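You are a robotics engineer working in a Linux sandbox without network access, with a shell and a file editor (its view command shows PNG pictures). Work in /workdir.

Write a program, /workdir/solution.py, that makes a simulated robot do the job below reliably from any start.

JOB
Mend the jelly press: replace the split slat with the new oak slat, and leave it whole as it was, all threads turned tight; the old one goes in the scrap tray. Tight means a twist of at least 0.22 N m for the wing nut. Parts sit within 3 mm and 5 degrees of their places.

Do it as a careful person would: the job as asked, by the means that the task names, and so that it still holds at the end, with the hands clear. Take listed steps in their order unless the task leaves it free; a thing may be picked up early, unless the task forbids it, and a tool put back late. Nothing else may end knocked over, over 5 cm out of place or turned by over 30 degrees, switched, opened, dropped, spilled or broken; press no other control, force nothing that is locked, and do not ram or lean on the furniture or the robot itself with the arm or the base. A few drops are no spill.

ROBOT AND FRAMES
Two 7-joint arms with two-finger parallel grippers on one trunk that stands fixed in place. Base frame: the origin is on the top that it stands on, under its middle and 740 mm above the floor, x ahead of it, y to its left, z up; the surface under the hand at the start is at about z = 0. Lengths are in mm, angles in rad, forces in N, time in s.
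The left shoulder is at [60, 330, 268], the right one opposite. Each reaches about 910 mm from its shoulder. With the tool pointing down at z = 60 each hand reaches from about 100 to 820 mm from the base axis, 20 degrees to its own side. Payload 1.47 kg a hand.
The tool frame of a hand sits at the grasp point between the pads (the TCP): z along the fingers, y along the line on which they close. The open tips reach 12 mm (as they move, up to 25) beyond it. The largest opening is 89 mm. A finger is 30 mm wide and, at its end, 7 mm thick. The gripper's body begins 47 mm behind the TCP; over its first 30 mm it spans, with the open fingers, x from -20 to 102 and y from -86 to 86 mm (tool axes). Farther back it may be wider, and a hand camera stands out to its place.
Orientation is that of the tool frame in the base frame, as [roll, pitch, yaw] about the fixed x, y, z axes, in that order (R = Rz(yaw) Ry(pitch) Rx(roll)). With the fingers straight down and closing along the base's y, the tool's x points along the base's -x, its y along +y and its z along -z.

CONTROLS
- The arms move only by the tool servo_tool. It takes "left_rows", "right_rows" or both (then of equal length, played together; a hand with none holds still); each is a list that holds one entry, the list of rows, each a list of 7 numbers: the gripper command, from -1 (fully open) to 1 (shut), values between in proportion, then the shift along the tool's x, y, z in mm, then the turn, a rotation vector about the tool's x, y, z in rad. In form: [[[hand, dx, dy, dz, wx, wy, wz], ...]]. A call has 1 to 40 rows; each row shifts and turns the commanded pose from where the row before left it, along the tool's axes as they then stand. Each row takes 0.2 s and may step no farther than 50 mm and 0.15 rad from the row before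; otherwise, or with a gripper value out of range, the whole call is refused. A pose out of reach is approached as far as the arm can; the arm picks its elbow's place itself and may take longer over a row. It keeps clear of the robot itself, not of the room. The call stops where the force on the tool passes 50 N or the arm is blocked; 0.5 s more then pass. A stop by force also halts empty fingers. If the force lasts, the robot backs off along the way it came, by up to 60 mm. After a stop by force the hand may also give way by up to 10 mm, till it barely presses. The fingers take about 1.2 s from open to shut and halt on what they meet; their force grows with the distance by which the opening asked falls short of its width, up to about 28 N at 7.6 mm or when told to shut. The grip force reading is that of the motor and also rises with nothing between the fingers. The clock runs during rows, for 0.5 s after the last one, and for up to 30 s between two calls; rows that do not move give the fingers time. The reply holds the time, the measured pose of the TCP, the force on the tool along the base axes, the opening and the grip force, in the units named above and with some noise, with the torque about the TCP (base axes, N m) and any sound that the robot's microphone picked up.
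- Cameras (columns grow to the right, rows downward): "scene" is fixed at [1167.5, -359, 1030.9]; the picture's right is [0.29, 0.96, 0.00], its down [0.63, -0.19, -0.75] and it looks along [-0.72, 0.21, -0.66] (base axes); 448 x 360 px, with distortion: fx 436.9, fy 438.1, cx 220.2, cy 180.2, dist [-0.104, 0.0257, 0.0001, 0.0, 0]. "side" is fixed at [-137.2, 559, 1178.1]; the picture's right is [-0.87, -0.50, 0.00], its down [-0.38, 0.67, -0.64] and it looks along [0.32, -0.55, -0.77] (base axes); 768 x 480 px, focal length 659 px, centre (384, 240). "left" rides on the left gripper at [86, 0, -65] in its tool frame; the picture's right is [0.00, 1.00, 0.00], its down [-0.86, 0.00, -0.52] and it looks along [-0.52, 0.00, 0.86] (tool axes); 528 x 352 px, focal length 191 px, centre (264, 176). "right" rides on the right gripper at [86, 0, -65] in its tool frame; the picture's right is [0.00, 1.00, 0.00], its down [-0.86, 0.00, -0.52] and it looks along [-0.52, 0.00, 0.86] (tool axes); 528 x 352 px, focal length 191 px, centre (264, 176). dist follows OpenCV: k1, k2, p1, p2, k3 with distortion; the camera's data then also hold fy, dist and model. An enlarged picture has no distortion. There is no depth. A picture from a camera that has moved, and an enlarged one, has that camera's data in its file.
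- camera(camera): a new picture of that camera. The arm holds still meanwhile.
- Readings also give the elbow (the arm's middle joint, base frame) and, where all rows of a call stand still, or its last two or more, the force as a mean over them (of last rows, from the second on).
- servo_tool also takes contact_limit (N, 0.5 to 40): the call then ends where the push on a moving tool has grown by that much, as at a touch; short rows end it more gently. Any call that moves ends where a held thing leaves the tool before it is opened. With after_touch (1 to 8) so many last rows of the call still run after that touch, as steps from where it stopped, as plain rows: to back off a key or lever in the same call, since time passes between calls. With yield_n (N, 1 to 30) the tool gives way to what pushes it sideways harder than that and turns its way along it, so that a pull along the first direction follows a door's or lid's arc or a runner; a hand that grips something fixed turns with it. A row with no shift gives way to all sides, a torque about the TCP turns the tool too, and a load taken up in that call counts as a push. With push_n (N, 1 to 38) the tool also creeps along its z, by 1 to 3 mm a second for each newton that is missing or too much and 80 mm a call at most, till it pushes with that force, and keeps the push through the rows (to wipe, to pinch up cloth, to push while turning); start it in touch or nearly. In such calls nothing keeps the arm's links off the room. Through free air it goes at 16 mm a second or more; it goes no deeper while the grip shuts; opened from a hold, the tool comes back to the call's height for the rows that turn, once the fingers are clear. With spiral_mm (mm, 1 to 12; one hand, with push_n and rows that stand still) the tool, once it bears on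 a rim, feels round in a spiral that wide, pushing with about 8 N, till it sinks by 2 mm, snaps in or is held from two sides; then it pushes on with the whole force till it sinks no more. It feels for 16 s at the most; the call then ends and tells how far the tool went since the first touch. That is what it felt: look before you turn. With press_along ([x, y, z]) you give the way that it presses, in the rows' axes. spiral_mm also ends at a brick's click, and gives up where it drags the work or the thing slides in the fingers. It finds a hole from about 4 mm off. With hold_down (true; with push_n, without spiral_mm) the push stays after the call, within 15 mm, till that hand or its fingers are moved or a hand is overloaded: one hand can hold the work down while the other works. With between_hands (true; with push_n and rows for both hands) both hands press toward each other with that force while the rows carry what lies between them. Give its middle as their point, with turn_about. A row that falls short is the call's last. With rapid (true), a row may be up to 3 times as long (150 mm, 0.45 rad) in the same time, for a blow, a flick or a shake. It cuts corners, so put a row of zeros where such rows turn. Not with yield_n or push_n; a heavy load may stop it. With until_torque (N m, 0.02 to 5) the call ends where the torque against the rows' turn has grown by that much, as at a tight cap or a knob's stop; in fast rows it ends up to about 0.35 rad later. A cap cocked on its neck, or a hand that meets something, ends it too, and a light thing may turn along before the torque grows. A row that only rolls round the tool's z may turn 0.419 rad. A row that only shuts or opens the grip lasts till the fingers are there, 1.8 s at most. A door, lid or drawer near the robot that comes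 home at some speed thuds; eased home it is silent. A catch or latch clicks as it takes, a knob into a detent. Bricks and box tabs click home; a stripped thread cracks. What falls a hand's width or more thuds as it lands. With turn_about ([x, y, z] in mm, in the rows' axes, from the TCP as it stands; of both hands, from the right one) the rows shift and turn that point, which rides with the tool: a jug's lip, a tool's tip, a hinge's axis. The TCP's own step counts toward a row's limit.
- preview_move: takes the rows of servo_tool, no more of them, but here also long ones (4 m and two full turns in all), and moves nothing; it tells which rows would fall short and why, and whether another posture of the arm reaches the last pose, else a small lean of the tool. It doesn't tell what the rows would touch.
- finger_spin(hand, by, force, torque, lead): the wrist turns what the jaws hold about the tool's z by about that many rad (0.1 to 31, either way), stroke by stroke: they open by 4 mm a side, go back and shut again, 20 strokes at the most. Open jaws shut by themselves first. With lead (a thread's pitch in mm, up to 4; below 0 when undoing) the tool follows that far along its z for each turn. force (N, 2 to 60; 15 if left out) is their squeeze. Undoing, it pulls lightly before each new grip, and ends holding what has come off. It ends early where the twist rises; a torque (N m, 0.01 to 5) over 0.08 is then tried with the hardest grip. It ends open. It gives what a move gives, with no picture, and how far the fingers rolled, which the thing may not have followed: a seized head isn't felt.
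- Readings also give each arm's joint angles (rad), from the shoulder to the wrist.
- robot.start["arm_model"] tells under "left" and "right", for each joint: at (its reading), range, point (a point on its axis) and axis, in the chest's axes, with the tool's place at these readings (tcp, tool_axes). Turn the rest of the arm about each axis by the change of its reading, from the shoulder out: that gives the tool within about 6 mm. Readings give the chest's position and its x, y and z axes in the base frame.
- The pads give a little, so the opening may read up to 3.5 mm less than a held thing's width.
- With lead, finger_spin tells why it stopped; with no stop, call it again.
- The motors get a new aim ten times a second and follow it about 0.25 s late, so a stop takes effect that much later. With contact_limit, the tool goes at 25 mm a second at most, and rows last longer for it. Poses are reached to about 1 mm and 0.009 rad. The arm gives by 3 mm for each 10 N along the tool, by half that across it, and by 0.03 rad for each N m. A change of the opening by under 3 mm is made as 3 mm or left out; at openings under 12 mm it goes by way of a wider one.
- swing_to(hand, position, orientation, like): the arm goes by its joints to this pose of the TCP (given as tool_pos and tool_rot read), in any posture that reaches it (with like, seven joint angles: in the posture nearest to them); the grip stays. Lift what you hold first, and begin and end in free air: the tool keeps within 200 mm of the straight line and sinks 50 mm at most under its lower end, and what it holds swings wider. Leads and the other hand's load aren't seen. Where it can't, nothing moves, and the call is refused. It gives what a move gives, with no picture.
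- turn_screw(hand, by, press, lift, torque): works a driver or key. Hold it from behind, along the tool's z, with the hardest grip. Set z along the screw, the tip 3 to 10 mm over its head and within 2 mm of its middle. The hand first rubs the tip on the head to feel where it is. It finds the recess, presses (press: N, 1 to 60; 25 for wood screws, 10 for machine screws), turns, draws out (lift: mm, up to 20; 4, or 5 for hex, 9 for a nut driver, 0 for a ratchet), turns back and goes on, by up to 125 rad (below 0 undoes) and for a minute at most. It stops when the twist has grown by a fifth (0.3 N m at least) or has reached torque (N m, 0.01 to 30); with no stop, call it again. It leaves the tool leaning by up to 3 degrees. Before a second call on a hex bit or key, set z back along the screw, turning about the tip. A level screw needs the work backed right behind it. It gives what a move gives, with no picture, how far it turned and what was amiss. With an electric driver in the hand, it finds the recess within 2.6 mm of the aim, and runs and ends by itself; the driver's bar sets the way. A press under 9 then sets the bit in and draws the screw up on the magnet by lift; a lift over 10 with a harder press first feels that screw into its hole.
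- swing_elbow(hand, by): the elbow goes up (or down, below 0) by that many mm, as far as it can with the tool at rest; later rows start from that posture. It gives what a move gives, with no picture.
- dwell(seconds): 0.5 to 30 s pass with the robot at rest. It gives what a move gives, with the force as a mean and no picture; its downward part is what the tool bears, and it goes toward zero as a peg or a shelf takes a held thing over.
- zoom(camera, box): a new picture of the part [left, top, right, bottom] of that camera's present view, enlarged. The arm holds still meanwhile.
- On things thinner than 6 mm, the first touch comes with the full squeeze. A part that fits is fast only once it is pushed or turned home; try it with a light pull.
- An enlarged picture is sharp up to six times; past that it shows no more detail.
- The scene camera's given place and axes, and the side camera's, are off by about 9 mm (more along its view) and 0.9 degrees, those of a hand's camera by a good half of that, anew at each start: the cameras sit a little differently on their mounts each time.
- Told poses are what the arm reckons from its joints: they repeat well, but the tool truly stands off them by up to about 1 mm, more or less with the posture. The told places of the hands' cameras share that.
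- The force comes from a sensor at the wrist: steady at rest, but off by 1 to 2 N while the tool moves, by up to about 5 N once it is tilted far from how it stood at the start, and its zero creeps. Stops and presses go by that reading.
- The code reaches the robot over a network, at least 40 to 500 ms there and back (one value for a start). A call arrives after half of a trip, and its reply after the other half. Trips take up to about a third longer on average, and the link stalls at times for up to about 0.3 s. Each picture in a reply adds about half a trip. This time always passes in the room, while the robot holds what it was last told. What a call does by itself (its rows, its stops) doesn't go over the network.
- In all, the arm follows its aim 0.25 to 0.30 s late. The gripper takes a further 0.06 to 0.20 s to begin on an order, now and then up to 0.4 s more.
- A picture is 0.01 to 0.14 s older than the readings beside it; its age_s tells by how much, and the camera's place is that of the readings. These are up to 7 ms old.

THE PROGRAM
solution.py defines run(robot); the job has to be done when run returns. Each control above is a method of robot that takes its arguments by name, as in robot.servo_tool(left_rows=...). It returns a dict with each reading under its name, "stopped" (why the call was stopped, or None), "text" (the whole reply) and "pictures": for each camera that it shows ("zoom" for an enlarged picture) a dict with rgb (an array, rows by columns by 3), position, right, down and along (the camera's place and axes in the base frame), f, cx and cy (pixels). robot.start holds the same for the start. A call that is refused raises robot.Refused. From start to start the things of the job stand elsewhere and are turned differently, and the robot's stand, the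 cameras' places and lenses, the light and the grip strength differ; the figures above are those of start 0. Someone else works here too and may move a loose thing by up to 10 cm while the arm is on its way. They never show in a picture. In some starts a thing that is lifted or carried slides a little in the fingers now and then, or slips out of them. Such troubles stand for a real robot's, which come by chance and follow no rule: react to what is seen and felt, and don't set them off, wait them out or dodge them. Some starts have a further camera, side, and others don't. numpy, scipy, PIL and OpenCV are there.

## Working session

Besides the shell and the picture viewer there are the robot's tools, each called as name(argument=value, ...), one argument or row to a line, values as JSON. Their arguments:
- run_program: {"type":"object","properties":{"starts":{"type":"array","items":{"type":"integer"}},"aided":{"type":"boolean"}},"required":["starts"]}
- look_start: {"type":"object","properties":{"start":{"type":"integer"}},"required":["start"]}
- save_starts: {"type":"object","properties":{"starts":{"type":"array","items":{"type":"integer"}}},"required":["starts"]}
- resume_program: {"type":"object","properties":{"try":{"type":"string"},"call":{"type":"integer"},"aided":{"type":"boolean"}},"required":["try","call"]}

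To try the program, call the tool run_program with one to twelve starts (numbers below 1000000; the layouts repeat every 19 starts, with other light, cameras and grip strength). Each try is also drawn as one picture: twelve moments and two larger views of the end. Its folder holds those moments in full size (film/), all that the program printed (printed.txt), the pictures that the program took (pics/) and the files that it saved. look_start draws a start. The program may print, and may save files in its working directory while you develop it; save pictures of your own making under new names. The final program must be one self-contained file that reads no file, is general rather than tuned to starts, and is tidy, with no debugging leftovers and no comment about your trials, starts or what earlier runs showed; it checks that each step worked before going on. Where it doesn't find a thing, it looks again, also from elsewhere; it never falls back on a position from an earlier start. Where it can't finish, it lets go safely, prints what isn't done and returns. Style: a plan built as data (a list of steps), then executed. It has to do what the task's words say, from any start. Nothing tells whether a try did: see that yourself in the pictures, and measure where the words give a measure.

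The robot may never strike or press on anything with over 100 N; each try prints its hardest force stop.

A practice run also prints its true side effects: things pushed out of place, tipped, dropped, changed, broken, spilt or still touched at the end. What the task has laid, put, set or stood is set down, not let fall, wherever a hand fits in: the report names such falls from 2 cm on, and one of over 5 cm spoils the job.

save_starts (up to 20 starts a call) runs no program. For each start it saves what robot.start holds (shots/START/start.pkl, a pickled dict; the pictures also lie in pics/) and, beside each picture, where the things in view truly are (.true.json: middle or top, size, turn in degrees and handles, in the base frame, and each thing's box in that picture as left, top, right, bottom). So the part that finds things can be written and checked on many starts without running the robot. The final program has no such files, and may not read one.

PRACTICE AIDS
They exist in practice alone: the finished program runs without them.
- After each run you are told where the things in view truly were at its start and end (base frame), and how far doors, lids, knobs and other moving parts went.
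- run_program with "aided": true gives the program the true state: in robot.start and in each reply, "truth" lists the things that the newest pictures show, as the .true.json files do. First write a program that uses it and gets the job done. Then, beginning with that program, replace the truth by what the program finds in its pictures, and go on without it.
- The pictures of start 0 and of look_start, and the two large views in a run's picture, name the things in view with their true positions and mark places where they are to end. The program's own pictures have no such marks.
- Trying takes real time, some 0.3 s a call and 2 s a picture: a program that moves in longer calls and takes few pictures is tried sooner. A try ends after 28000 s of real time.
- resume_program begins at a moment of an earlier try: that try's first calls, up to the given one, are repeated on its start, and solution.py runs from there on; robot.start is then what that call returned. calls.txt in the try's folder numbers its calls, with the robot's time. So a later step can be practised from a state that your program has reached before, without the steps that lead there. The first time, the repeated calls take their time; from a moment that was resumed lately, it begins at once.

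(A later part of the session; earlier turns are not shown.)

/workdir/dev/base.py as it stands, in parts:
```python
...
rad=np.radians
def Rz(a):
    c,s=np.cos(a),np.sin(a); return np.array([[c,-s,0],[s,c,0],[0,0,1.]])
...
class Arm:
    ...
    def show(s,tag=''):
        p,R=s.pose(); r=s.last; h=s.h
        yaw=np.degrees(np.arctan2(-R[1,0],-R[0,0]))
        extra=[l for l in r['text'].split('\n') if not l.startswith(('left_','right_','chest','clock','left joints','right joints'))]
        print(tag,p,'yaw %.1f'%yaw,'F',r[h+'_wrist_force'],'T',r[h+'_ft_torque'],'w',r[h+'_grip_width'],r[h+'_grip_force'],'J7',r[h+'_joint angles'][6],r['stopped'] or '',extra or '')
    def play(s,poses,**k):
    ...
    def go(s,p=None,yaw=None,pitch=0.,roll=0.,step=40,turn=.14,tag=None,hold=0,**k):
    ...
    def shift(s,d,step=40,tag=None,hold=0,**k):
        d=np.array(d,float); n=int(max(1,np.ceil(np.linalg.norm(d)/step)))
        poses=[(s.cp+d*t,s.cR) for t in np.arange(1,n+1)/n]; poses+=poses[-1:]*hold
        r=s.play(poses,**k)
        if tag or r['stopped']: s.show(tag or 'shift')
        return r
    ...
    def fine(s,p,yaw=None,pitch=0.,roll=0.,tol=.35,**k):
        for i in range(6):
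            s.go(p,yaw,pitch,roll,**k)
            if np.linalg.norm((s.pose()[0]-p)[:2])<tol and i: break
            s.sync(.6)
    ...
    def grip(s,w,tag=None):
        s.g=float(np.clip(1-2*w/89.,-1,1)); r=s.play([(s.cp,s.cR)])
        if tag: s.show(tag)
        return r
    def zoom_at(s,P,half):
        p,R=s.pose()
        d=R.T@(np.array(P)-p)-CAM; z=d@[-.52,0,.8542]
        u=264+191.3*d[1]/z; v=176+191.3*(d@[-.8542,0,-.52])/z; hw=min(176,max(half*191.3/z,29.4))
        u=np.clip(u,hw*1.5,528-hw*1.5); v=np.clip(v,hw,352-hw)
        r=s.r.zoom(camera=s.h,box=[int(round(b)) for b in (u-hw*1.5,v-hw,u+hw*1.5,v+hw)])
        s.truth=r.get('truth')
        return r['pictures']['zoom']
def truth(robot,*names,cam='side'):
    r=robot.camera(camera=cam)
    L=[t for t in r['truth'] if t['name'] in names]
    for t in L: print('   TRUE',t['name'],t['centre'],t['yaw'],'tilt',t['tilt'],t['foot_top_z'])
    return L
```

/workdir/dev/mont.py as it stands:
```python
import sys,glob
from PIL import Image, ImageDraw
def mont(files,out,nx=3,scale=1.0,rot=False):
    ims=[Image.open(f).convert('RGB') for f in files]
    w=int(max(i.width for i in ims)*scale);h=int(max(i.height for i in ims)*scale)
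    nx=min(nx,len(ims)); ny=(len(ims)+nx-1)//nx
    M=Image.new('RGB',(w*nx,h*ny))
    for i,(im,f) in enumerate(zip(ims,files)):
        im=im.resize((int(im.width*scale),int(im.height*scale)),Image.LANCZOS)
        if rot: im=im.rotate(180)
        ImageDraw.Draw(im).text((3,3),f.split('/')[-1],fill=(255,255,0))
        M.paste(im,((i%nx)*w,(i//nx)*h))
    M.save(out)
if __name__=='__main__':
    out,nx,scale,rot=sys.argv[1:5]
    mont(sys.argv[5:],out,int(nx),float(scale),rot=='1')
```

View /workdir/pics/a.png

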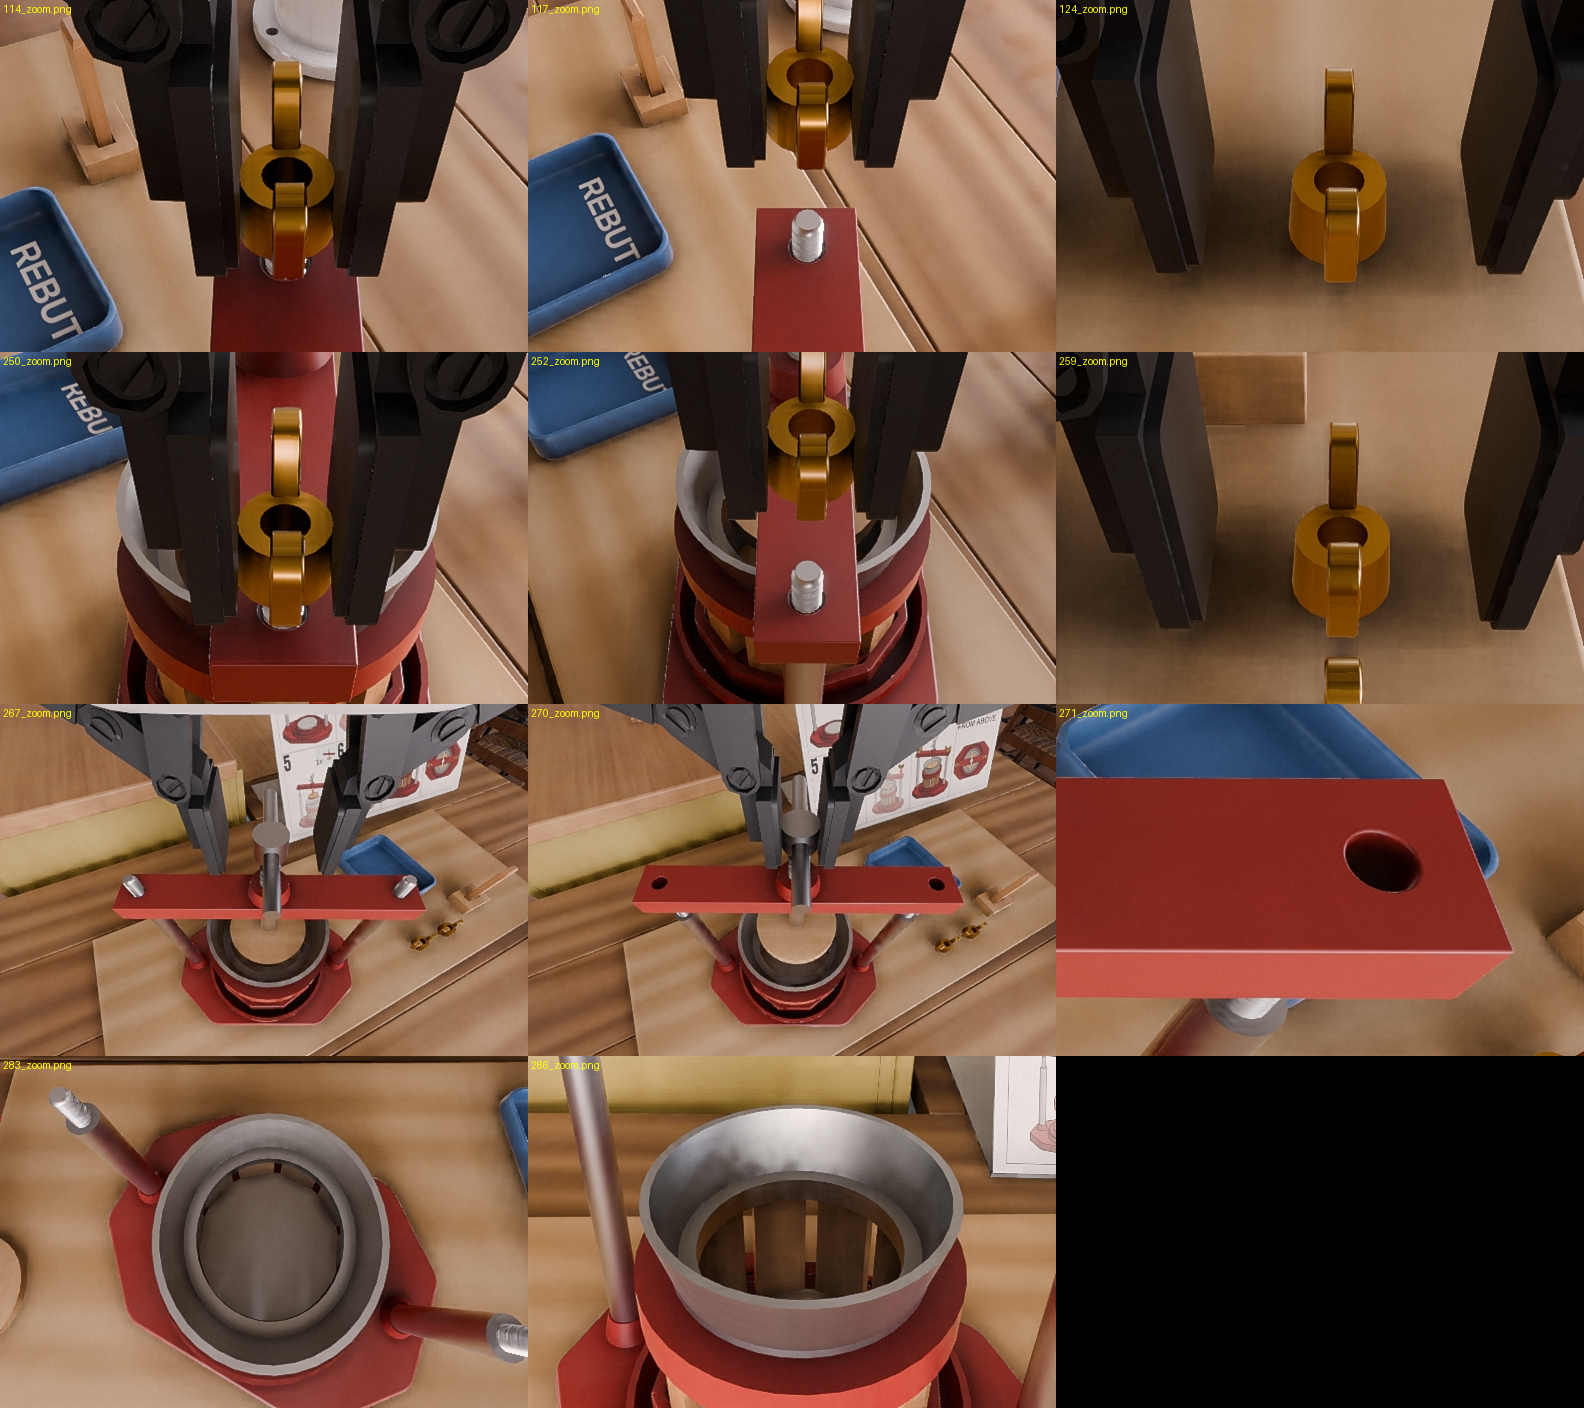

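```bash
cd /workdir; sed -i "s/extra=\[l for l in r\['text'\].split('\\\\n') if not l.startswith((/extra=[l for l in r['text'].split('\\\\n') if not l.startswith(('stopped',/; s/r\['stopped'\] or '',extra/(r['stopped'] or '')[:75],extra/" dev/base.py; grep -n extra dev/base.py; cat > dev/ex7.py <<'E'
C=np.array([295.1,52.4,0]); YAW=rad(-115.2); U=Rz(YAW)@[1,0,0]; V=Rz(YAW)@[0,1,0]
CP=np.array([470.,60,0]); HP=np.array([470.,-65,0])
def run(robot):
    l=Arm(robot,'left'); a=Arm(robot,'right')
    ro=rad(11)
    G=C-V*51+Z*144.5; ax=V*np.sin(ro)-Z*np.cos(ro)
    a.go(C-V*51+Z*280,YAW); a.grip(26); a.go(G-ax*40,YAW,roll=ro); a.fine(G-ax*25,roll=ro); a.shift(ax*25,step=4,contact_limit=5,tag='at'); a.zoom_at(C+Z*130,70)
    a.grip(0,'collar'); a.zoom_at(C+Z*130,70); truth(robot,'filling collar')
    a.shift(Z*20,step=3,contact_limit=12,hold=2,tag='lift'); a.zoom_at(C+Z*150,70); truth(robot,'filling collar')
    a.shift(Z*130,hold=2,tag='up')
    a.go([520,60,330],rad(-90),roll=ro); truth(robot,'filling collar')
    l.go([300,260,400],0); l.go([400,230,335],rad(-15),pitch=1.0,tag='left'); l.zoom_at([571,60,310],50); l.zoom_at([571,60,310],25)
    l.go([400,230,275],rad(-15),pitch=1.2,tag='left'); l.zoom_at([571,60,310],50)
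    l.go([300,300,400],0)
    a.go(CP+[-51,0,200],roll=ro); a.go(CP+[-51,0,46],roll=ro); a.shift(-Z*14,step=.8,contact_limit=4,tag='set'); a.grip(26); truth(robot,'filling collar'); a.shift(Z*250)
    a.go(C+Z*300+[60,0,0],0); a.zoom_at(C+Z*110,70)
    a.go(C+Z*250+[-60,0,0],0,0.5); a.zoom_at(C+Z*90,70)
    a.go(C+Z*300,0)
E
cat dev/base.py dev/ex7.py > solution.py
```

```text
31:        extra=[l for l in r['text'].split('\n') if not l.startswith(('stopped','left_','right_','chest','clock','left joints','right joints'))]
32:        print(tag,p,'yaw %.1f'%yaw,'F',r[h+'_wrist_force'],'T',r[h+'_ft_torque'],'w',r[h+'_grip_width'],r[h+'_grip_force'],'J7',r[h+'_joint angles'][6],(r['stopped'] or '')[:75],extra or '')
```

resume_program(
  try="007_start0",
  call=246,
  aided=true,
)

```text
start 0: the program ran to its end; ended at 455 s after 38 calls; force stops 0; side effects: none; picture: runs/008_start0/film.png
truly, at the start (base frame, mm): jelly press base middle [295.0, 53.0, 109.0], turned -115.0 degrees; oak slat middle [253.0, -267.0, 52.0], turned -89.0 degrees; oak slat middle [249.0, 44.0, 68.0], turned -79.0 degrees; oak slat middle [289.0, 7.0, 68.0], turned -7.0 degrees; oak slat middle [317.0, 12.0, 68.0], turned 29.0 degrees; oak slat middle [336.0, 33.0, 68.0], turned 65.0 degrees; oak slat middle [340.0, 61.0, 68.0], turned 101.0 degrees; oak slat middle [326.0, 86.0, 68.0], turned 137.0 degrees; oak slat middle [301.0, 98.0, 68.0], turned 173.0 degrees; oak slat middle [273.0, 93.0, 68.0], turned -151.0 degrees; cage hoop middle [295.0, 53.0, 104.0], turned -115.0 degrees; filling collar middle [295.0, 53.0, 123.0], turned -115.0 degrees; press yoke middle [295.0, 53.0, 183.0], turned -115.0 degrees; wing nut middle [332.0, 131.0, 202.0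], turned -115.0 degrees; wing nut middle [257.0, -26.0, 202.0], turned -115.0 degrees; split slat middle [253.0, 72.0, 68.0], turned -115.0 degrees
truly, at the end (base frame, mm): jelly press base middle [295.0, 52.0, 109.0], turned -115.0 degrees; oak slat middle [253.0, -267.0, 52.0], turned -89.0 degrees; oak slat middle [249.0, 44.0, 68.0], turned -79.0 degrees; oak slat middle [263.0, 19.0, 68.0], turned -43.0 degrees; oak slat middle [289.0, 7.0, 68.0], turned -7.0 degrees; oak slat middle [317.0, 12.0, 68.0], turned 29.0 degrees; oak slat middle [336.0, 33.0, 68.0], turned 65.0 degrees; oak slat middle [339.0, 61.0, 68.0], turned 101.0 degrees; oak slat middle [326.0, 85.0, 68.0], turned 137.0 degrees; oak slat middle [301.0, 98.0, 68.0], turned 173.0 degrees; oak slat middle [273.0, 92.0, 68.0], turned -151.0 degrees; cage hoop middle [292.0, 52.0, 105.0], turned -116.0 degrees; filling collar middle [467.0, 59.0, 24.0], turned -91.0 degrees; press yoke middle [270.0, 243.0, 70.0], turned -180.0 degrees; wing nut middle [229.0, -201.0, 23.0], turned 89.0 degrees; wing nut middle [230.0, -151.0, 23.0], turned -90.0 degrees
at [248.8  73.6 143.7] yaw -114.8 F [0.2, 0.6, 0.0] T [-0.09, 0.04, -0.03] w 26.4 0.1 J7 0.25  
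collar [248.9  73.9 145. ] yaw -114.8 F [0.8, 0.0, 1.8] T [-0.18, -0.22, -0.05] w 5.5 26.8 J7 0.258  
   TRUE filling collar [293.0, 53.0, 124.0] -115.0 tilt 1 [106.0, 142.0]
lift [248.5  74.1 164. ] yaw -114.8 F [0.2, 0.6, -1.2] T [-0.07, 0.06, -0.03] w 5.3 27.3 J7 0.222  
   TRUE filling collar [292.0, 53.0, 141.0] -115.0 tilt 2 [122.0, 161.0]
up [248.4  74.3 294.2] yaw -114.8 F [0.1, 0.3, -1.0] T [-0.03, 0.04, -0.02] w 5.3 26.5 J7 0.112  
   TRUE filling collar [568.0, 59.0, 307.0] -91.0 tilt 2 [288.0, 327.0]
left [399.6 229.6 334.8] yaw -14.9 F [0.4, 0.2, -0.1] T [0.0, 0.04, -0.01] w 88.9 0.1 J7 -2.262  
left [399.7 229.7 274.9] yaw -15.1 F [0.5, 0.1, 0.2] T [0.02, 0.08, -0.01] w 88.9 0.1 J7 -1.791  
set [419.   60.9  50.3] yaw -90.2 F [0.1, 1.3, 0.4] T [-0.12, 0.02, -0.03] w 5.3 26.6 J7 -0.387 stopped in row 3 (right hand): the force on the tool changed by as much as  
   TRUE filling collar [467.0, 59.0, 24.0] -91.0 tilt 10 [-3.0, 50.0]
```

```bash
cd /workdir; d=$(ls -d runs/* | tail -1); echo $d; tail -1 $d/calls.txt; ls $d/pics | grep png; python3 dev/mont.py pics/a.png 3 1 1 $(ls $d/pics/*_zoom.png | tail -8)
```

```text
runs/008_start0
284 455.3 s servo_tool
299_zoom.png
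301_zoom.png
302_side.png
305_zoom.png
306_side.png
309_side.png
312_zoom.png
313_zoom.png
315_zoom.png
322_side.png
325_zoom.png
327_zoom.png
```

View /workdir/pics/a.png

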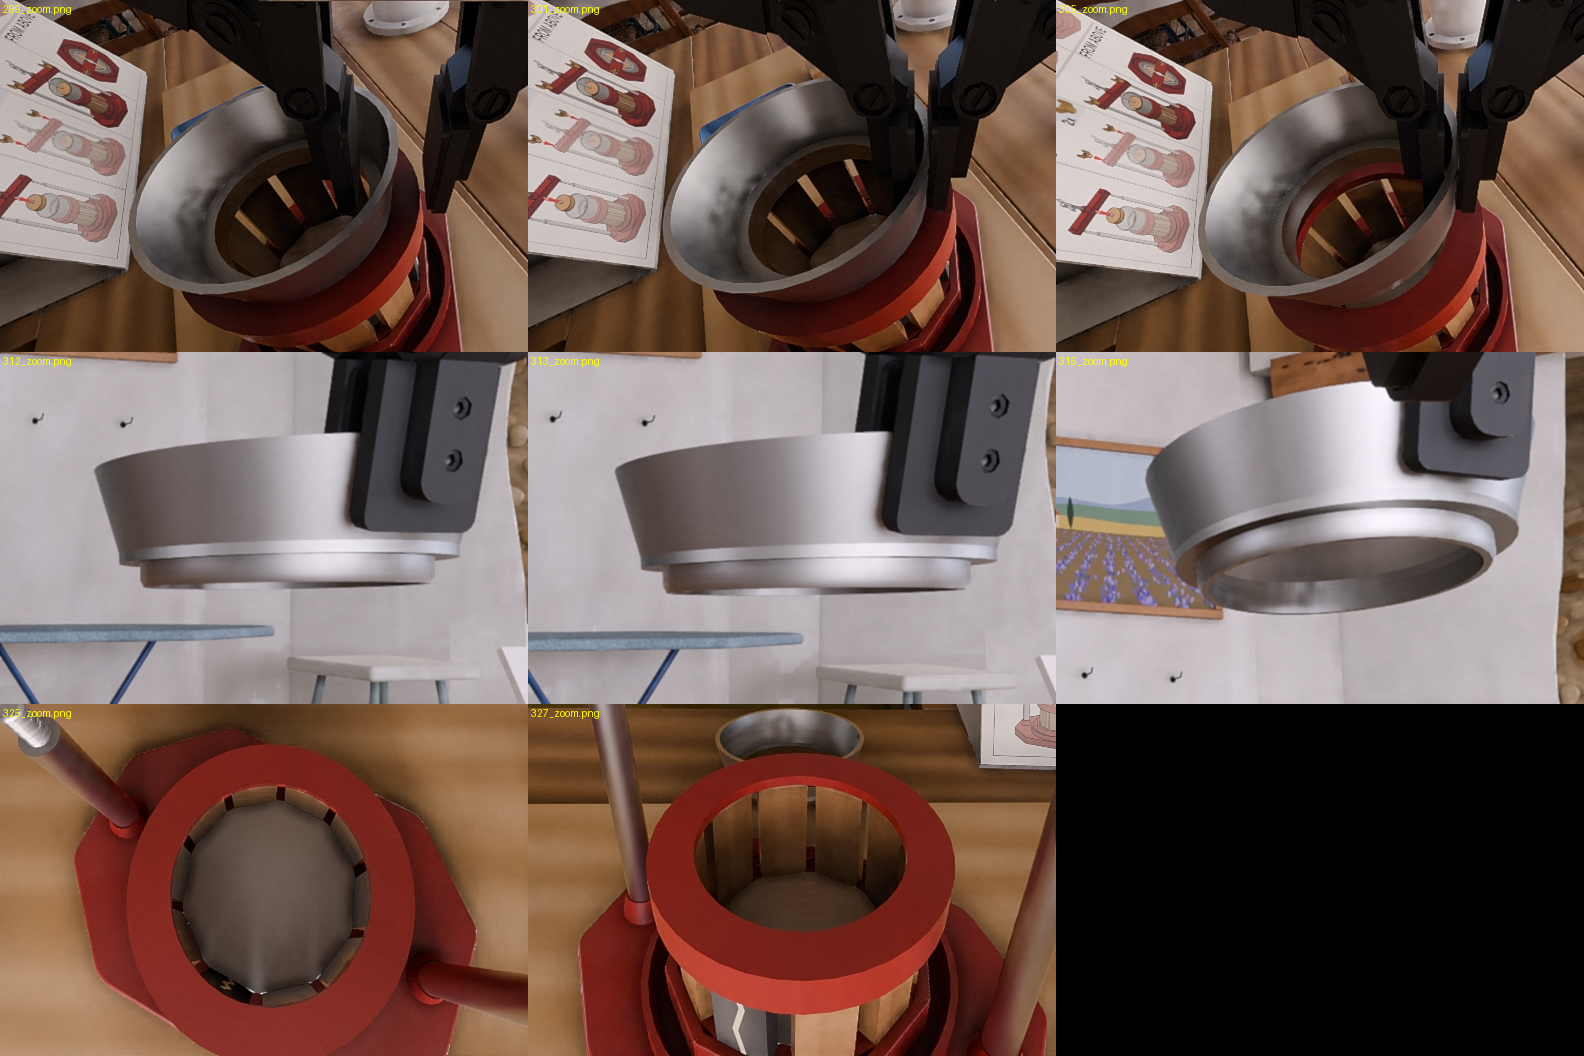

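```bash
cd /workdir; cat > dev/ex8.py <<'E'
C=np.array([295.1,52.4,0]); YAW=rad(-115.2); U=Rz(YAW)@[1,0,0]; V=Rz(YAW)@[0,1,0]
CP=np.array([505.,60,0]); HP=np.array([505.,185,0])
def run(robot):
    l=Arm(robot,'left'); a=Arm(robot,'right')
    ro=rad(11)
    G=C-V*48.5+Z*144.5; ax=V*np.sin(ro)-Z*np.cos(ro)
    a.go(C-V*51+Z*280,YAW); a.grip(26); a.go(G-ax*40,YAW,roll=ro); a.fine(G-ax*25,roll=ro); a.shift(ax*25,step=4,contact_limit=5,tag='at'); a.zoom_at(C+Z*130,70)
    a.grip(0,'collar'); a.zoom_at(C+Z*130,70); truth(robot,'filling collar','cage hoop')
    a.shift(Z*20,step=3,contact_limit=12,hold=2,tag='lift'); a.zoom_at(C+Z*150,70); truth(robot,'filling collar','cage hoop')
    a.shift(Z*130,hold=2,tag='up')
    a.go(CP+[-48.5,0,290],rad(-90),roll=ro); a.go(CP+[-48.5,0,46],roll=ro); a.shift(-Z*14,step=.8,contact_limit=4,tag='set'); a.grip(26); truth(robot,'filling collar'); a.shift(Z*250)
    G=C-V*47.2+Z*126
    a.go(G+Z*160,YAW); a.grip(38); a.go(G+Z*40); a.fine(G+Z*25); a.shift(-Z*25,step=4,contact_limit=5,tag='at'); a.zoom_at(C+Z*110,70)
    a.grip(0,'hoop'); a.zoom_at(C+Z*110,70); truth(robot,'cage hoop')
    a.shift(Z*20,step=3,contact_limit=12,hold=2,tag='lift'); a.zoom_at(C+Z*130,70); truth(robot,'cage hoop','oak slat','split slat')
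    a.shift(Z*130,hold=2,tag='up')
    a.go([520,60,330],rad(-90)); truth(robot,'cage hoop')
    l.go([300,260,400],0); l.go([400,230,345],rad(-15),pitch=1.0,tag='left'); l.zoom_at([571,60,310],50)
    l.go([400,200,255],rad(-15),pitch=1.4,tag='left'); l.zoom_at([571,60,310],50)
    l.go([400,230,345],rad(-15),pitch=1.0);l.go([300,260,400],0); l.go([250,480,450],0)
    a.go(HP+[-47.2,0,280]); a.go(HP+[-47.2,0,36]); a.shift(-Z*14,step=.8,contact_limit=4,tag='set'); a.grip(38); truth(robot,'cage hoop'); a.shift(Z*250)
    a.go(C+V*86+Z*260,YAW+np.pi/2); a.zoom_at(C+Z*108,65)
    a.go(C+Z*250+[-60,0,0],0,0.5); a.zoom_at(C+Z*90,70)
    a.go(C+Z*300,0)
    G=C-V*46+Z*112
    a.go(G+Z*160,YAW); a.grip(22); a.go(G+Z*40); a.fine(G+Z*25); a.zoom_at(G-Z*20,50);a.shift(-Z*25,step=4,contact_limit=5,tag='at'); a.zoom_at(G-Z*20,50)
    a.grip(0,'slat'); truth(robot,'split slat')
    a.shift(Z*24,step=3,contact_limit=12,hold=2,tag='lift'); a.zoom_at(G-Z*40,50); a.shift(Z*130,hold=2,tag='up'); truth(robot,'split slat'); a.zoom_at(a.cp-Z*40,50)
    a.go(C+V*40+Z*290,YAW+np.pi/2); a.zoom_at(C-V*46+Z*30,40)
    a.go(C-V*20+Z*290,YAW+np.pi/2); a.zoom_at(C-V*46+Z*30,40)
    a.go([253,-267,300],rad(-90)); a.zoom_at([253,-267,52],50)
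    a.go([253,-267,240],rad(0)); a.zoom_at([253,-267,52],50); a.zoom_at([346,-180,20],80)
E
cat dev/base.py dev/ex8.py > solution.py
```

```text
(no output)
```

resume_program(
  try="007_start0",
  call=246,
  aided=true,
)

```text
start 0: the program ran to its end; ended at 530 s after 87 calls; force stops 0; side effects: jp split is still touched; picture: runs/009_start0/film.png
truly, at the start (base frame, mm): jelly press base middle [295.0, 53.0, 109.0], turned -115.0 degrees; oak slat middle [253.0, -267.0, 52.0], turned -89.0 degrees; oak slat middle [249.0, 44.0, 68.0], turned -79.0 degrees; oak slat middle [289.0, 7.0, 68.0], turned -7.0 degrees; oak slat middle [317.0, 12.0, 68.0], turned 29.0 degrees; oak slat middle [336.0, 33.0, 68.0], turned 65.0 degrees; oak slat middle [340.0, 61.0, 68.0], turned 101.0 degrees; oak slat middle [326.0, 86.0, 68.0], turned 137.0 degrees; oak slat middle [301.0, 98.0, 68.0], turned 173.0 degrees; oak slat middle [273.0, 93.0, 68.0], turned -151.0 degrees; cage hoop middle [295.0, 53.0, 104.0], turned -115.0 degrees; filling collar middle [295.0, 53.0, 123.0], turned -115.0 degrees; press yoke middle [295.0, 53.0, 183.0], turned -115.0 degrees; wing nut middle [332.0, 131.0, 202.0], turned -115.0 degrees; wing nut middle [257.0, -26.0, 202.0], turned -115.0 degrees; split slat middle [253.0, 72.0, 68.0], turned -115.0 degrees
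truly, at the end (base frame, mm): jelly press base middle [295.0, 52.0, 109.0], turned -115.0 degrees; oak slat middle [253.0, -267.0, 52.0], turned -89.0 degrees; oak slat middle [250.0, 44.0, 68.0], turned -79.0 degrees; oak slat middle [264.0, 19.0, 68.0], turned -44.0 degrees; oak slat middle [289.0, 7.0, 68.0], turned -7.0 degrees; oak slat middle [317.0, 12.0, 68.0], turned 29.0 degrees; oak slat middle [337.0, 32.0, 68.0], turned 65.0 degrees; oak slat middle [340.0, 61.0, 68.0], turned 101.0 degrees; oak slat middle [327.0, 86.0, 68.0], turned 137.0 degrees; oak slat middle [301.0, 98.0, 68.0], turned 173.0 degrees; oak slat middle [273.0, 92.0, 68.0], turned -151.0 degrees; cage hoop middle [506.0, 183.0, 9.0], turned -90.0 degrees; filling collar middle [505.0, 60.0, 18.0], turned -90.0 degrees; press yoke middle [270.0, 243.0, 70.0], turned -180.0 degrees; wing nut middle [229.0, -201.0, 23.0], turned 89.0 degrees; wing nut middle [230.0, -151.0, 23.0], turned -90.0 degrees
tilt 0 [96.0, 113.0]
   TRUE filling collar [295.0, 51.0, 141.0] -116.0 tilt 2 [122.0, 161.0]
up [250.3  72.8 294.2] yaw -115.2 F [0.1, 0.3, -1.0] T [-0.03, 0.04, -0.02] w 5.3 26.6 J7 0.115  
set [456.9  60.7  40.1] yaw -89.9 F [0.1, 0.6, -0.1] T [-0.15, -0.03, -0.06] w 5.3 27.1 J7 -0.485 stopped in row 12 (right hand): the force on the tool changed by as much as 
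   TRUE filling collar [505.0, 60.0, 18.0] -90.0 tilt 0 [0.0, 35.0]
at [252.9  72.4 125.7] yaw -115.5 F [0.1, 0.7, -0.1] T [-0.1, 0.01, 0.0] w 38.1 0.0 J7 0.023  
hoop [252.8  72.5 125.6] yaw -115.5 F [-0.5, 0.8, 0.0] T [-0.05, 0.01, 0.01] w 19.1 27.5 J7 0.021  
   TRUE cage hoop [296.0, 51.0, 105.0] -116.0 tilt 0 [96.0, 113.0]
lift [252.   72.6 145.4] yaw -115.5 F [-0.1, 0.8, -2.4] T [-0.07, 0.08, -0.01] w 19.1 27.7 J7 0.007  
   TRUE oak slat [253.0, -267.0, 52.0] -89.0 tilt 0 [12.0, 92.0]
   TRUE oak slat [250.0, 44.0, 68.0] -79.0 tilt 0 [28.0, 108.0]
   TRUE oak slat [264.0, 19.0, 68.0] -44.0 tilt 0 [28.0, 108.0]
   TRUE oak slat [289.0, 7.0, 68.0] -7.0 tilt 0 [28.0, 108.0]
   TRUE oak slat [317.0, 12.0, 68.0] 29.0 tilt 0 [28.0, 108.0]
   TRUE oak slat [337.0, 32.0, 68.0] 65.0 tilt 0 [28.0, 108.0]
   TRUE oak slat [340.0, 61.0, 68.0] 101.0 tilt 0 [28.0, 108.0]
   TRUE oak slat [327.0, 86.0, 68.0] 137.0 tilt 0 [28.0, 108.0]
   TRUE oak slat [301.0, 98.0, 68.0] 173.0 tilt 0 [28.0, 108.0]
   TRUE oak slat [273.0, 92.0, 68.0] -151.0 tilt 0 [28.0, 108.0]
   TRUE cage hoop [295.0, 51.0, 124.0] -116.0 tilt 0 [116.0, 133.0]
up [252.9  72.9 275.9] yaw -115.5 F [-0.2, 0.5, -2.4] T [-0.02, 0.06, -0.01] w 19.1 28.0 J7 -0.035  
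   TRUE cage hoop [568.0, 58.0, 308.0] -91.0 tilt 0 [300.0, 317.0]
left [399.  229.7 345.7] yaw -14.8 F [0.5, 0.3, 0.0] T [0.0, 0.07, -0.03] w 88.9 0.1 J7 -2.279  
left [399.2 199.4 254.9] yaw -12.8 F [0.5, 0.2, -0.1] T [0.02, 0.05, -0.04] w 88.9 0.0 J7 -1.281  
set [458.6 184.2  29.8] yaw -90.2 F [-0.2, 0.6, -1.5] T [-0.14, 0.09, -0.01] w 19.1 27.9 J7 -0.574 stopped in row 12 (right hand): the force on the tool changed by as much as 
   TRUE cage hoop [506.0, 183.0, 9.0] -90.0 tilt 0 [0.0, 17.0]
at [253.2  72.3 111.6] yaw -115.0 F [0.3, 0.5, 0.0] T [-0.06, 0.05, 0.0] w 21.6 0.1 J7 0.047  
slat [253.4  72.1 111.7] yaw -115.0 F [0.0, 0.6, 0.1] T [-0.05, 0.02, -0.01] w 7.9 28.1 J7 0.047  
lift [253.1  72.2 135.1] yaw -115.0 F [-0.1, 0.7, -0.2] T [-0.1, -0.02, -0.01] w 7.9 27.3 J7 0.019  
up [253.4  71.3 265.5] yaw -115.0 F [0.4, 0.7, -0.3] T [-0.09, 0.05, 0.0] w 7.9 27.9 J7 -0.059
```

```bash
cd /workdir; d=$(ls -d runs/* | tail -1); echo $d; tail -1 $d/calls.txt; head -12 $d/printed.txt; python3 dev/mont.py pics/a.png 4 .95 1 $(ls $d/pics/*_zoom.png | tail -16)
```

```text
runs/009_start0
333 529.7 s zoom
at [251.4  72.9 143.4] yaw -115.3 F [0.1, 0.6, -0.3] T [-0.1, 0.01, -0.03] w 26.4 0.1 J7 0.253  
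collar [251.3  73.5 144.8] yaw -115.3 F [0.3, 0.4, 1.8] T [-0.18, -0.2, -0.03] w 5.3 27.1 J7 0.26  
   TRUE cage hoop [295.0, 52.0, 104.0] -115.0 tilt 0 [96.0, 113.0]
   TRUE filling collar [295.0, 52.0, 124.0] -115.0 tilt 1 [106.0, 142.0]
lift [250.8  72.6 163.4] yaw -115.3 F [0.2, 0.6, -1.1] T [-0.07, 0.06, -0.03] w 5.3 27.0 J7 0.225  
   TRUE cage hoop [295.0, 52.0, 105.0] -115.0 tilt 0 [96.0, 113.0]
   TRUE filling collar [295.0, 51.0, 141.0] -116.0 tilt 2 [122.0, 161.0]
up [250.3  72.8 294.2] yaw -115.2 F [0.1, 0.3, -1.0] T [-0.03, 0.04, -0.02] w 5.3 26.6 J7 0.115  
set [456.9  60.7  40.1] yaw -89.9 F [0.1, 0.6, -0.1] T [-0.15, -0.03, -0.06] w 5.3 27.1 J7 -0.485 stopped in row 12 (right hand): the force on the tool changed by as much as 
   TRUE filling collar [505.0, 60.0, 18.0] -90.0 tilt 0 [0.0, 35.0]
at [252.9  72.4 125.7] yaw -115.5 F [0.1, 0.7, -0.1] T [-0.1, 0.01, 0.0] w 38.1 0.0 J7 0.023  
hoop [252.8  72.5 125.6] yaw -115.5 F [-0.5, 0.8, 0.0] T [-0.05, 0.01, 0.01] w 19.1 27.5 J7 0.021  
```

View /workdir/pics/a.png

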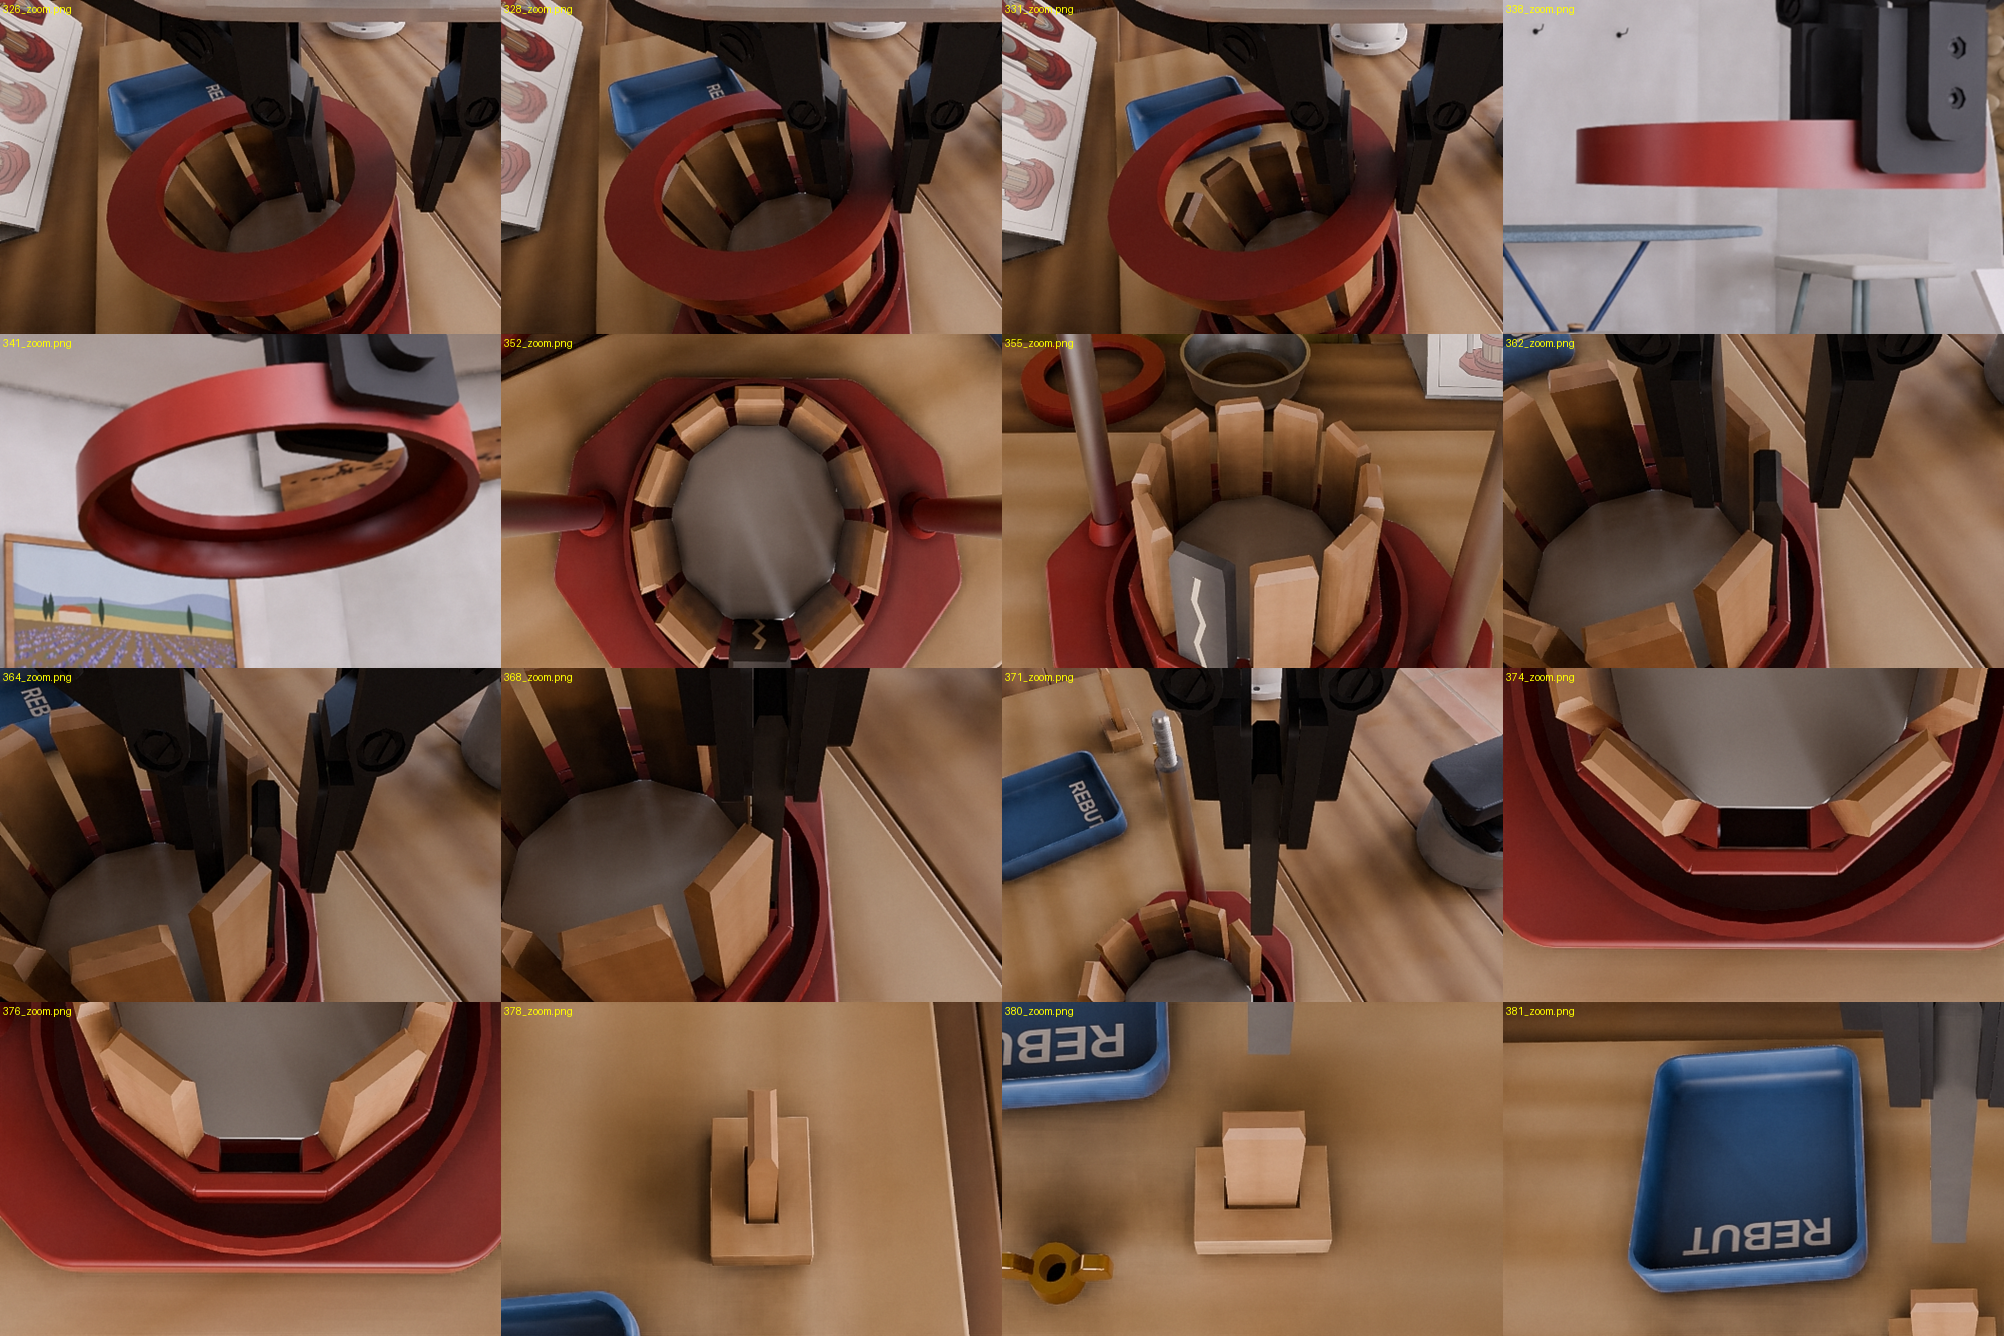

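```bash
cd /workdir; cat > dev/ex9.py <<'E'
C=np.array([295.1,52.4,0]); YAW=rad(-115.2); U=Rz(YAW)@[1,0,0]; V=Rz(YAW)@[0,1,0]
CP=np.array([505.,60,0]); HP=np.array([505.,185,0])
NP=[np.array([230.5,-150.1,12]),np.array([229.8,-199.6,12])]
YP=np.array([269.2,245.1,12])
def run(robot):
    l=Arm(robot,'left'); a=Arm(robot,'right')
    T=np.array([346.,-180,16]); pt=rad(-68)
    G=T+[0,-38,0]
    a.go(G+Z*230,rad(-90)); a.go(G+Z*150,pitch=pt,tag='pitched'); a.go(G+Z*50,pitch=pt,tag='low'); robot.zoom(camera='side',box=[310,190,470,290])
    a.shift(-Z*20,step=.8,contact_limit=3,tag='set'); robot.zoom(camera='side',box=[310,190,470,290]); truth(robot,'split slat')
    a.grip(13); a.grip(24); robot.zoom(camera='side',box=[310,190,470,290]); truth(robot,'split slat')
    a.shift(Z*120); a.go(G+Z*230)
    S=np.array([252.6,-266.6,0])
    a.go(S+Z*200,rad(-89)); a.go(S+Z*130); a.fine(S+Z*120); a.zoom_at(S+Z*70,40); a.shift(-Z*18,step=4,contact_limit=4); a.grip(0,'new'); a.zoom_at(S+Z*70,40)
    a.shift(Z*20,step=3,contact_limit=8,hold=2,tag='lift'); a.shift(Z*200); truth(robot,'oak slat')
    G=C-V*46
    a.go(G+Z*320,YAW); a.go(G+Z*220); a.zoom_at(G+Z*150,50); a.go(G+Z*200); a.fine(G+Z*200); a.go(G+Z*140,step=10,contact_limit=4); a.fine(G+Z*138); a.zoom_at(G+Z*60,50)
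    a.shift(-Z*26,step=.8,contact_limit=4,tag='insert'); a.zoom_at(G+Z*60,50); a.grip(22); truth(robot,'oak slat'); a.shift(Z*170,step=20)
    # hoop
    a.go(HP+[-46.4,-.8,280],rad(-90)); a.grip(38); a.go(HP+[-46.4,-.8,60]); a.fine(HP+[-46.4,-.8,55]); a.shift(-Z*25,step=4,contact_limit=5); a.grip(0,'hoop'); a.shift(Z*250)
    G=C-V*47.2
    a.go(G+Z*280,YAW); a.go(G+Z*150); a.fine(G+Z*145); truth(robot,'cage hoop'); a.shift(-Z*24,step=.8,contact_limit=5,tag='hoop on'); a.grip(38); truth(robot,'cage hoop'); a.shift(Z*160,step=20)
    ro=rad(11); ax=np.array([np.sin(ro),0,-np.cos(ro)])
    G=CP+[-48.1,.7,39.5]
    a.go(G+Z*250,rad(-90)); a.grip(26); a.go(G-ax*40,roll=ro); a.fine(G-ax*25,roll=ro); a.shift(ax*25,step=4,contact_limit=5); a.grip(0,'collar'); a.shift(Z*250)
    G=C-V*48.5
    a.go(G+Z*290,YAW,roll=ro); a.go(G+Z*165,roll=ro); a.fine(G+Z*160,roll=ro); truth(robot,'filling collar'); a.shift(-Z*20,step=.8,contact_limit=4,tag='collar on'); a.grip(26); truth(robot,'cage hoop','filling collar'); a.shift(Z*160,step=20)
    a.go(YP+Z*300,rad(-90)); a.grip(46); a.go(YP+Z*160); a.fine(YP+Z*150); a.shift(-Z*23.5,step=4,contact_limit=5); a.grip(0,'yoke'); a.shift(Z*215)
    a.go(C+Z*350,YAW+np.pi/2); a.go(C+Z*290); a.fine(C+Z*282); truth(robot,'press yoke'); a.zoom_at(C+Z*220,110); a.shift(-Z*35,step=.8,contact_limit=7,tag='yoke on'); a.zoom_at(C+Z*200,110); a.grip(46); truth(robot,'press yoke','jelly press base'); a.shift(Z*60)
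    P=NP[0]; N=C+U*87
    a.go(P+Z*290,rad(-90)); a.go(P+Z*60); a.fine(P+Z*50); a.shift(-Z*22,step=4,contact_limit=5); a.grip(0,'nut'); a.shift(Z*260)
    a.go(N+Z*290,YAW); a.go(N+Z*245); a.fine(N+Z*238); truth(robot,'wing nut'); a.shift(-Z*16,step=.8,contact_limit=3,tag='nut on'); a.zoom_at(N+Z*210,30)
E
cat dev/base.py dev/ex9.py > solution.py
```

```text
(no output)
```

resume_program(
  try="009_start0",
  call=333,
  aided=true,
)

```text
start 0: the program ran to its end; ended at 730 s after 132 calls; force stops 0; side effects: jp nut1 is still touched; picture: runs/010_start0/film.png
truly, at the start (base frame, mm): jelly press base middle [295.0, 53.0, 109.0], turned -115.0 degrees; oak slat middle [253.0, -267.0, 52.0], turned -89.0 degrees; oak slat middle [249.0, 44.0, 68.0], turned -79.0 degrees; oak slat middle [289.0, 7.0, 68.0], turned -7.0 degrees; oak slat middle [317.0, 12.0, 68.0], turned 29.0 degrees; oak slat middle [336.0, 33.0, 68.0], turned 65.0 degrees; oak slat middle [340.0, 61.0, 68.0], turned 101.0 degrees; oak slat middle [326.0, 86.0, 68.0], turned 137.0 degrees; oak slat middle [301.0, 98.0, 68.0], turned 173.0 degrees; oak slat middle [273.0, 93.0, 68.0], turned -151.0 degrees; cage hoop middle [295.0, 53.0, 104.0], turned -115.0 degrees; filling collar middle [295.0, 53.0, 123.0], turned -115.0 degrees; press yoke middle [295.0, 53.0, 183.0], turned -115.0 degrees; wing nut middle [332.0, 131.0, 202.0], turned -115.0 degrees; wing nut middle [257.0, -26.0, 202.0], turned -115.0 degrees; split slat middle [253.0, 72.0, 68.0], turned -115.0 degrees
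truly, at the end (base frame, mm): jelly press base middle [295.0, 52.0, 109.0], turned -115.0 degrees; oak slat middle [253.0, 72.0, 68.0], turned -115.0 degrees; oak slat middle [250.0, 44.0, 68.0], turned -79.0 degrees; oak slat middle [289.0, 7.0, 68.0], turned -7.0 degrees; oak slat middle [317.0, 12.0, 68.0], turned 29.0 degrees; oak slat middle [336.0, 33.0, 68.0], turned 65.0 degrees; oak slat middle [340.0, 61.0, 68.0], turned 101.0 degrees; oak slat middle [327.0, 85.0, 68.0], turned 137.0 degrees; oak slat middle [301.0, 98.0, 68.0], turned 173.0 degrees; oak slat middle [273.0, 92.0, 68.0], turned -151.0 degrees; cage hoop middle [294.0, 52.0, 104.0], turned -115.0 degrees; filling collar middle [294.0, 52.0, 123.0], turned -116.0 degrees; press yoke middle [296.0, 53.0, 183.0], turned -115.0 degrees; wing nut middle [229.0, -201.0, 23.0], turned 89.0 degrees; wing nut middle [258.0, -26.0, 209.0], turned -114.0 degrees; split slat middle [346.0, -175.0, 27.0], turned -57.0 degrees
 hand): the force on the tool changed by as much as  
   TRUE oak slat [251.0, 72.0, 88.0] -116.0 tilt 6 [47.0, 128.0]
   TRUE oak slat [250.0, 44.0, 68.0] -79.0 tilt 0 [28.0, 108.0]
   TRUE oak slat [264.0, 19.0, 68.0] -44.0 tilt 0 [28.0, 108.0]
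   TRUE oak slat [289.0, 7.0, 68.0] -7.0 tilt 0 [28.0, 108.0]
   TRUE oak slat [317.0, 12.0, 68.0] 29.0 tilt 0 [28.0, 108.0]
   TRUE oak slat [337.0, 32.0, 68.0] 65.0 tilt 0 [28.0, 108.0]
   TRUE oak slat [340.0, 61.0, 68.0] 101.0 tilt 0 [28.0, 108.0]
   TRUE oak slat [327.0, 86.0, 68.0] 137.0 tilt 0 [28.0, 108.0]
   TRUE oak slat [301.0, 98.0, 68.0] 173.0 tilt 0 [28.0, 108.0]
   TRUE oak slat [273.0, 92.0, 68.0] -151.0 tilt 0 [28.0, 108.0]
hoop [458.5 184.3  30.1] yaw -90.2 F [0.6, 1.0, 0.5] T [-0.07, 0.06, 0.0] w 19.1 27.3 J7 -0.382  
   TRUE cage hoop [294.0, 52.0, 124.0] -115.0 tilt 0 [115.0, 133.0]
hoop on [250.7  72.8 125.9] yaw -115.2 F [0.2, 0.5, -1.9] T [-0.04, 0.12, 0.0] w 19.1 27.8 J7 0.049 stopped in row 29 (right hand): the force on the tool changed by as much as 
   TRUE cage hoop [294.0, 52.0, 105.0] -115.0 tilt 0 [96.0, 113.0]
collar [457.8  60.9  40.1] yaw -90.1 F [-0.6, 0.2, 1.7] T [-0.09, -0.16, -0.05] w 5.5 26.8 J7 -0.309  
   TRUE filling collar [295.0, 52.0, 136.0] -116.0 tilt 3 [115.0, 156.0]
collar on [249.9  73.8 146.7] yaw -115.4 F [0.1, 0.7, -0.3] T [-0.14, -0.05, -0.04] w 5.3 26.7 J7 0.283 stopped in row 20 (right hand): the force on the tool changed by as much as 
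   TRUE cage hoop [294.0, 52.0, 104.0] -115.0 tilt 0 [96.0, 113.0]
   TRUE filling collar [294.0, 52.0, 123.0] -116.0 tilt 0 [106.0, 141.0]
yoke [269.1 244.9 138.2] yaw -89.9 F [-0.8, 0.6, -0.3] T [-0.09, 0.04, -0.01] w 18.0 28.4 J7 -0.098  
   TRUE press yoke [296.0, 52.0, 214.0] -116.0 tilt 0 [155.0, 272.0]
yoke on [294.9  52.3 277.5] yaw -25.3 F [0.2, 0.7, -5.1] T [-0.1, 0.04, -0.01] w 18.0 27.8 J7 -1.778 stopped in row 11 (right hand): the force on the tool changed by as much as 
   TRUE jelly press base [295.0, 52.0, 109.0] -115.0 tilt 0 [12.0, 205.0]
   TRUE press yoke [296.0, 53.0, 183.0] -115.0 tilt 0 [125.0, 241.0]
nut [ 230.5 -150.5   40.1] yaw -90.4 F [0.1, 0.9, 0.0] T [-0.12, 0.02, 0.0] w 17.2 28.2 J7 -1.206  
   TRUE wing nut [229.0, -201.0, 23.0] 89.0 tilt 0 [12.0, 34.0]
   TRUE wing nut [257.0, -27.0, 221.0] -115.0 tilt 1 [210.0, 233.0]
nut on [257.8 -25.9 226.8] yaw -115.3 F [0.3, 1.3, 0.3] T [-0.12, 0.02, 0.01] w 17.2 28.3 J7 -0.586 stopped in row 17 (right hand): the force on the tool changed by as much as
```

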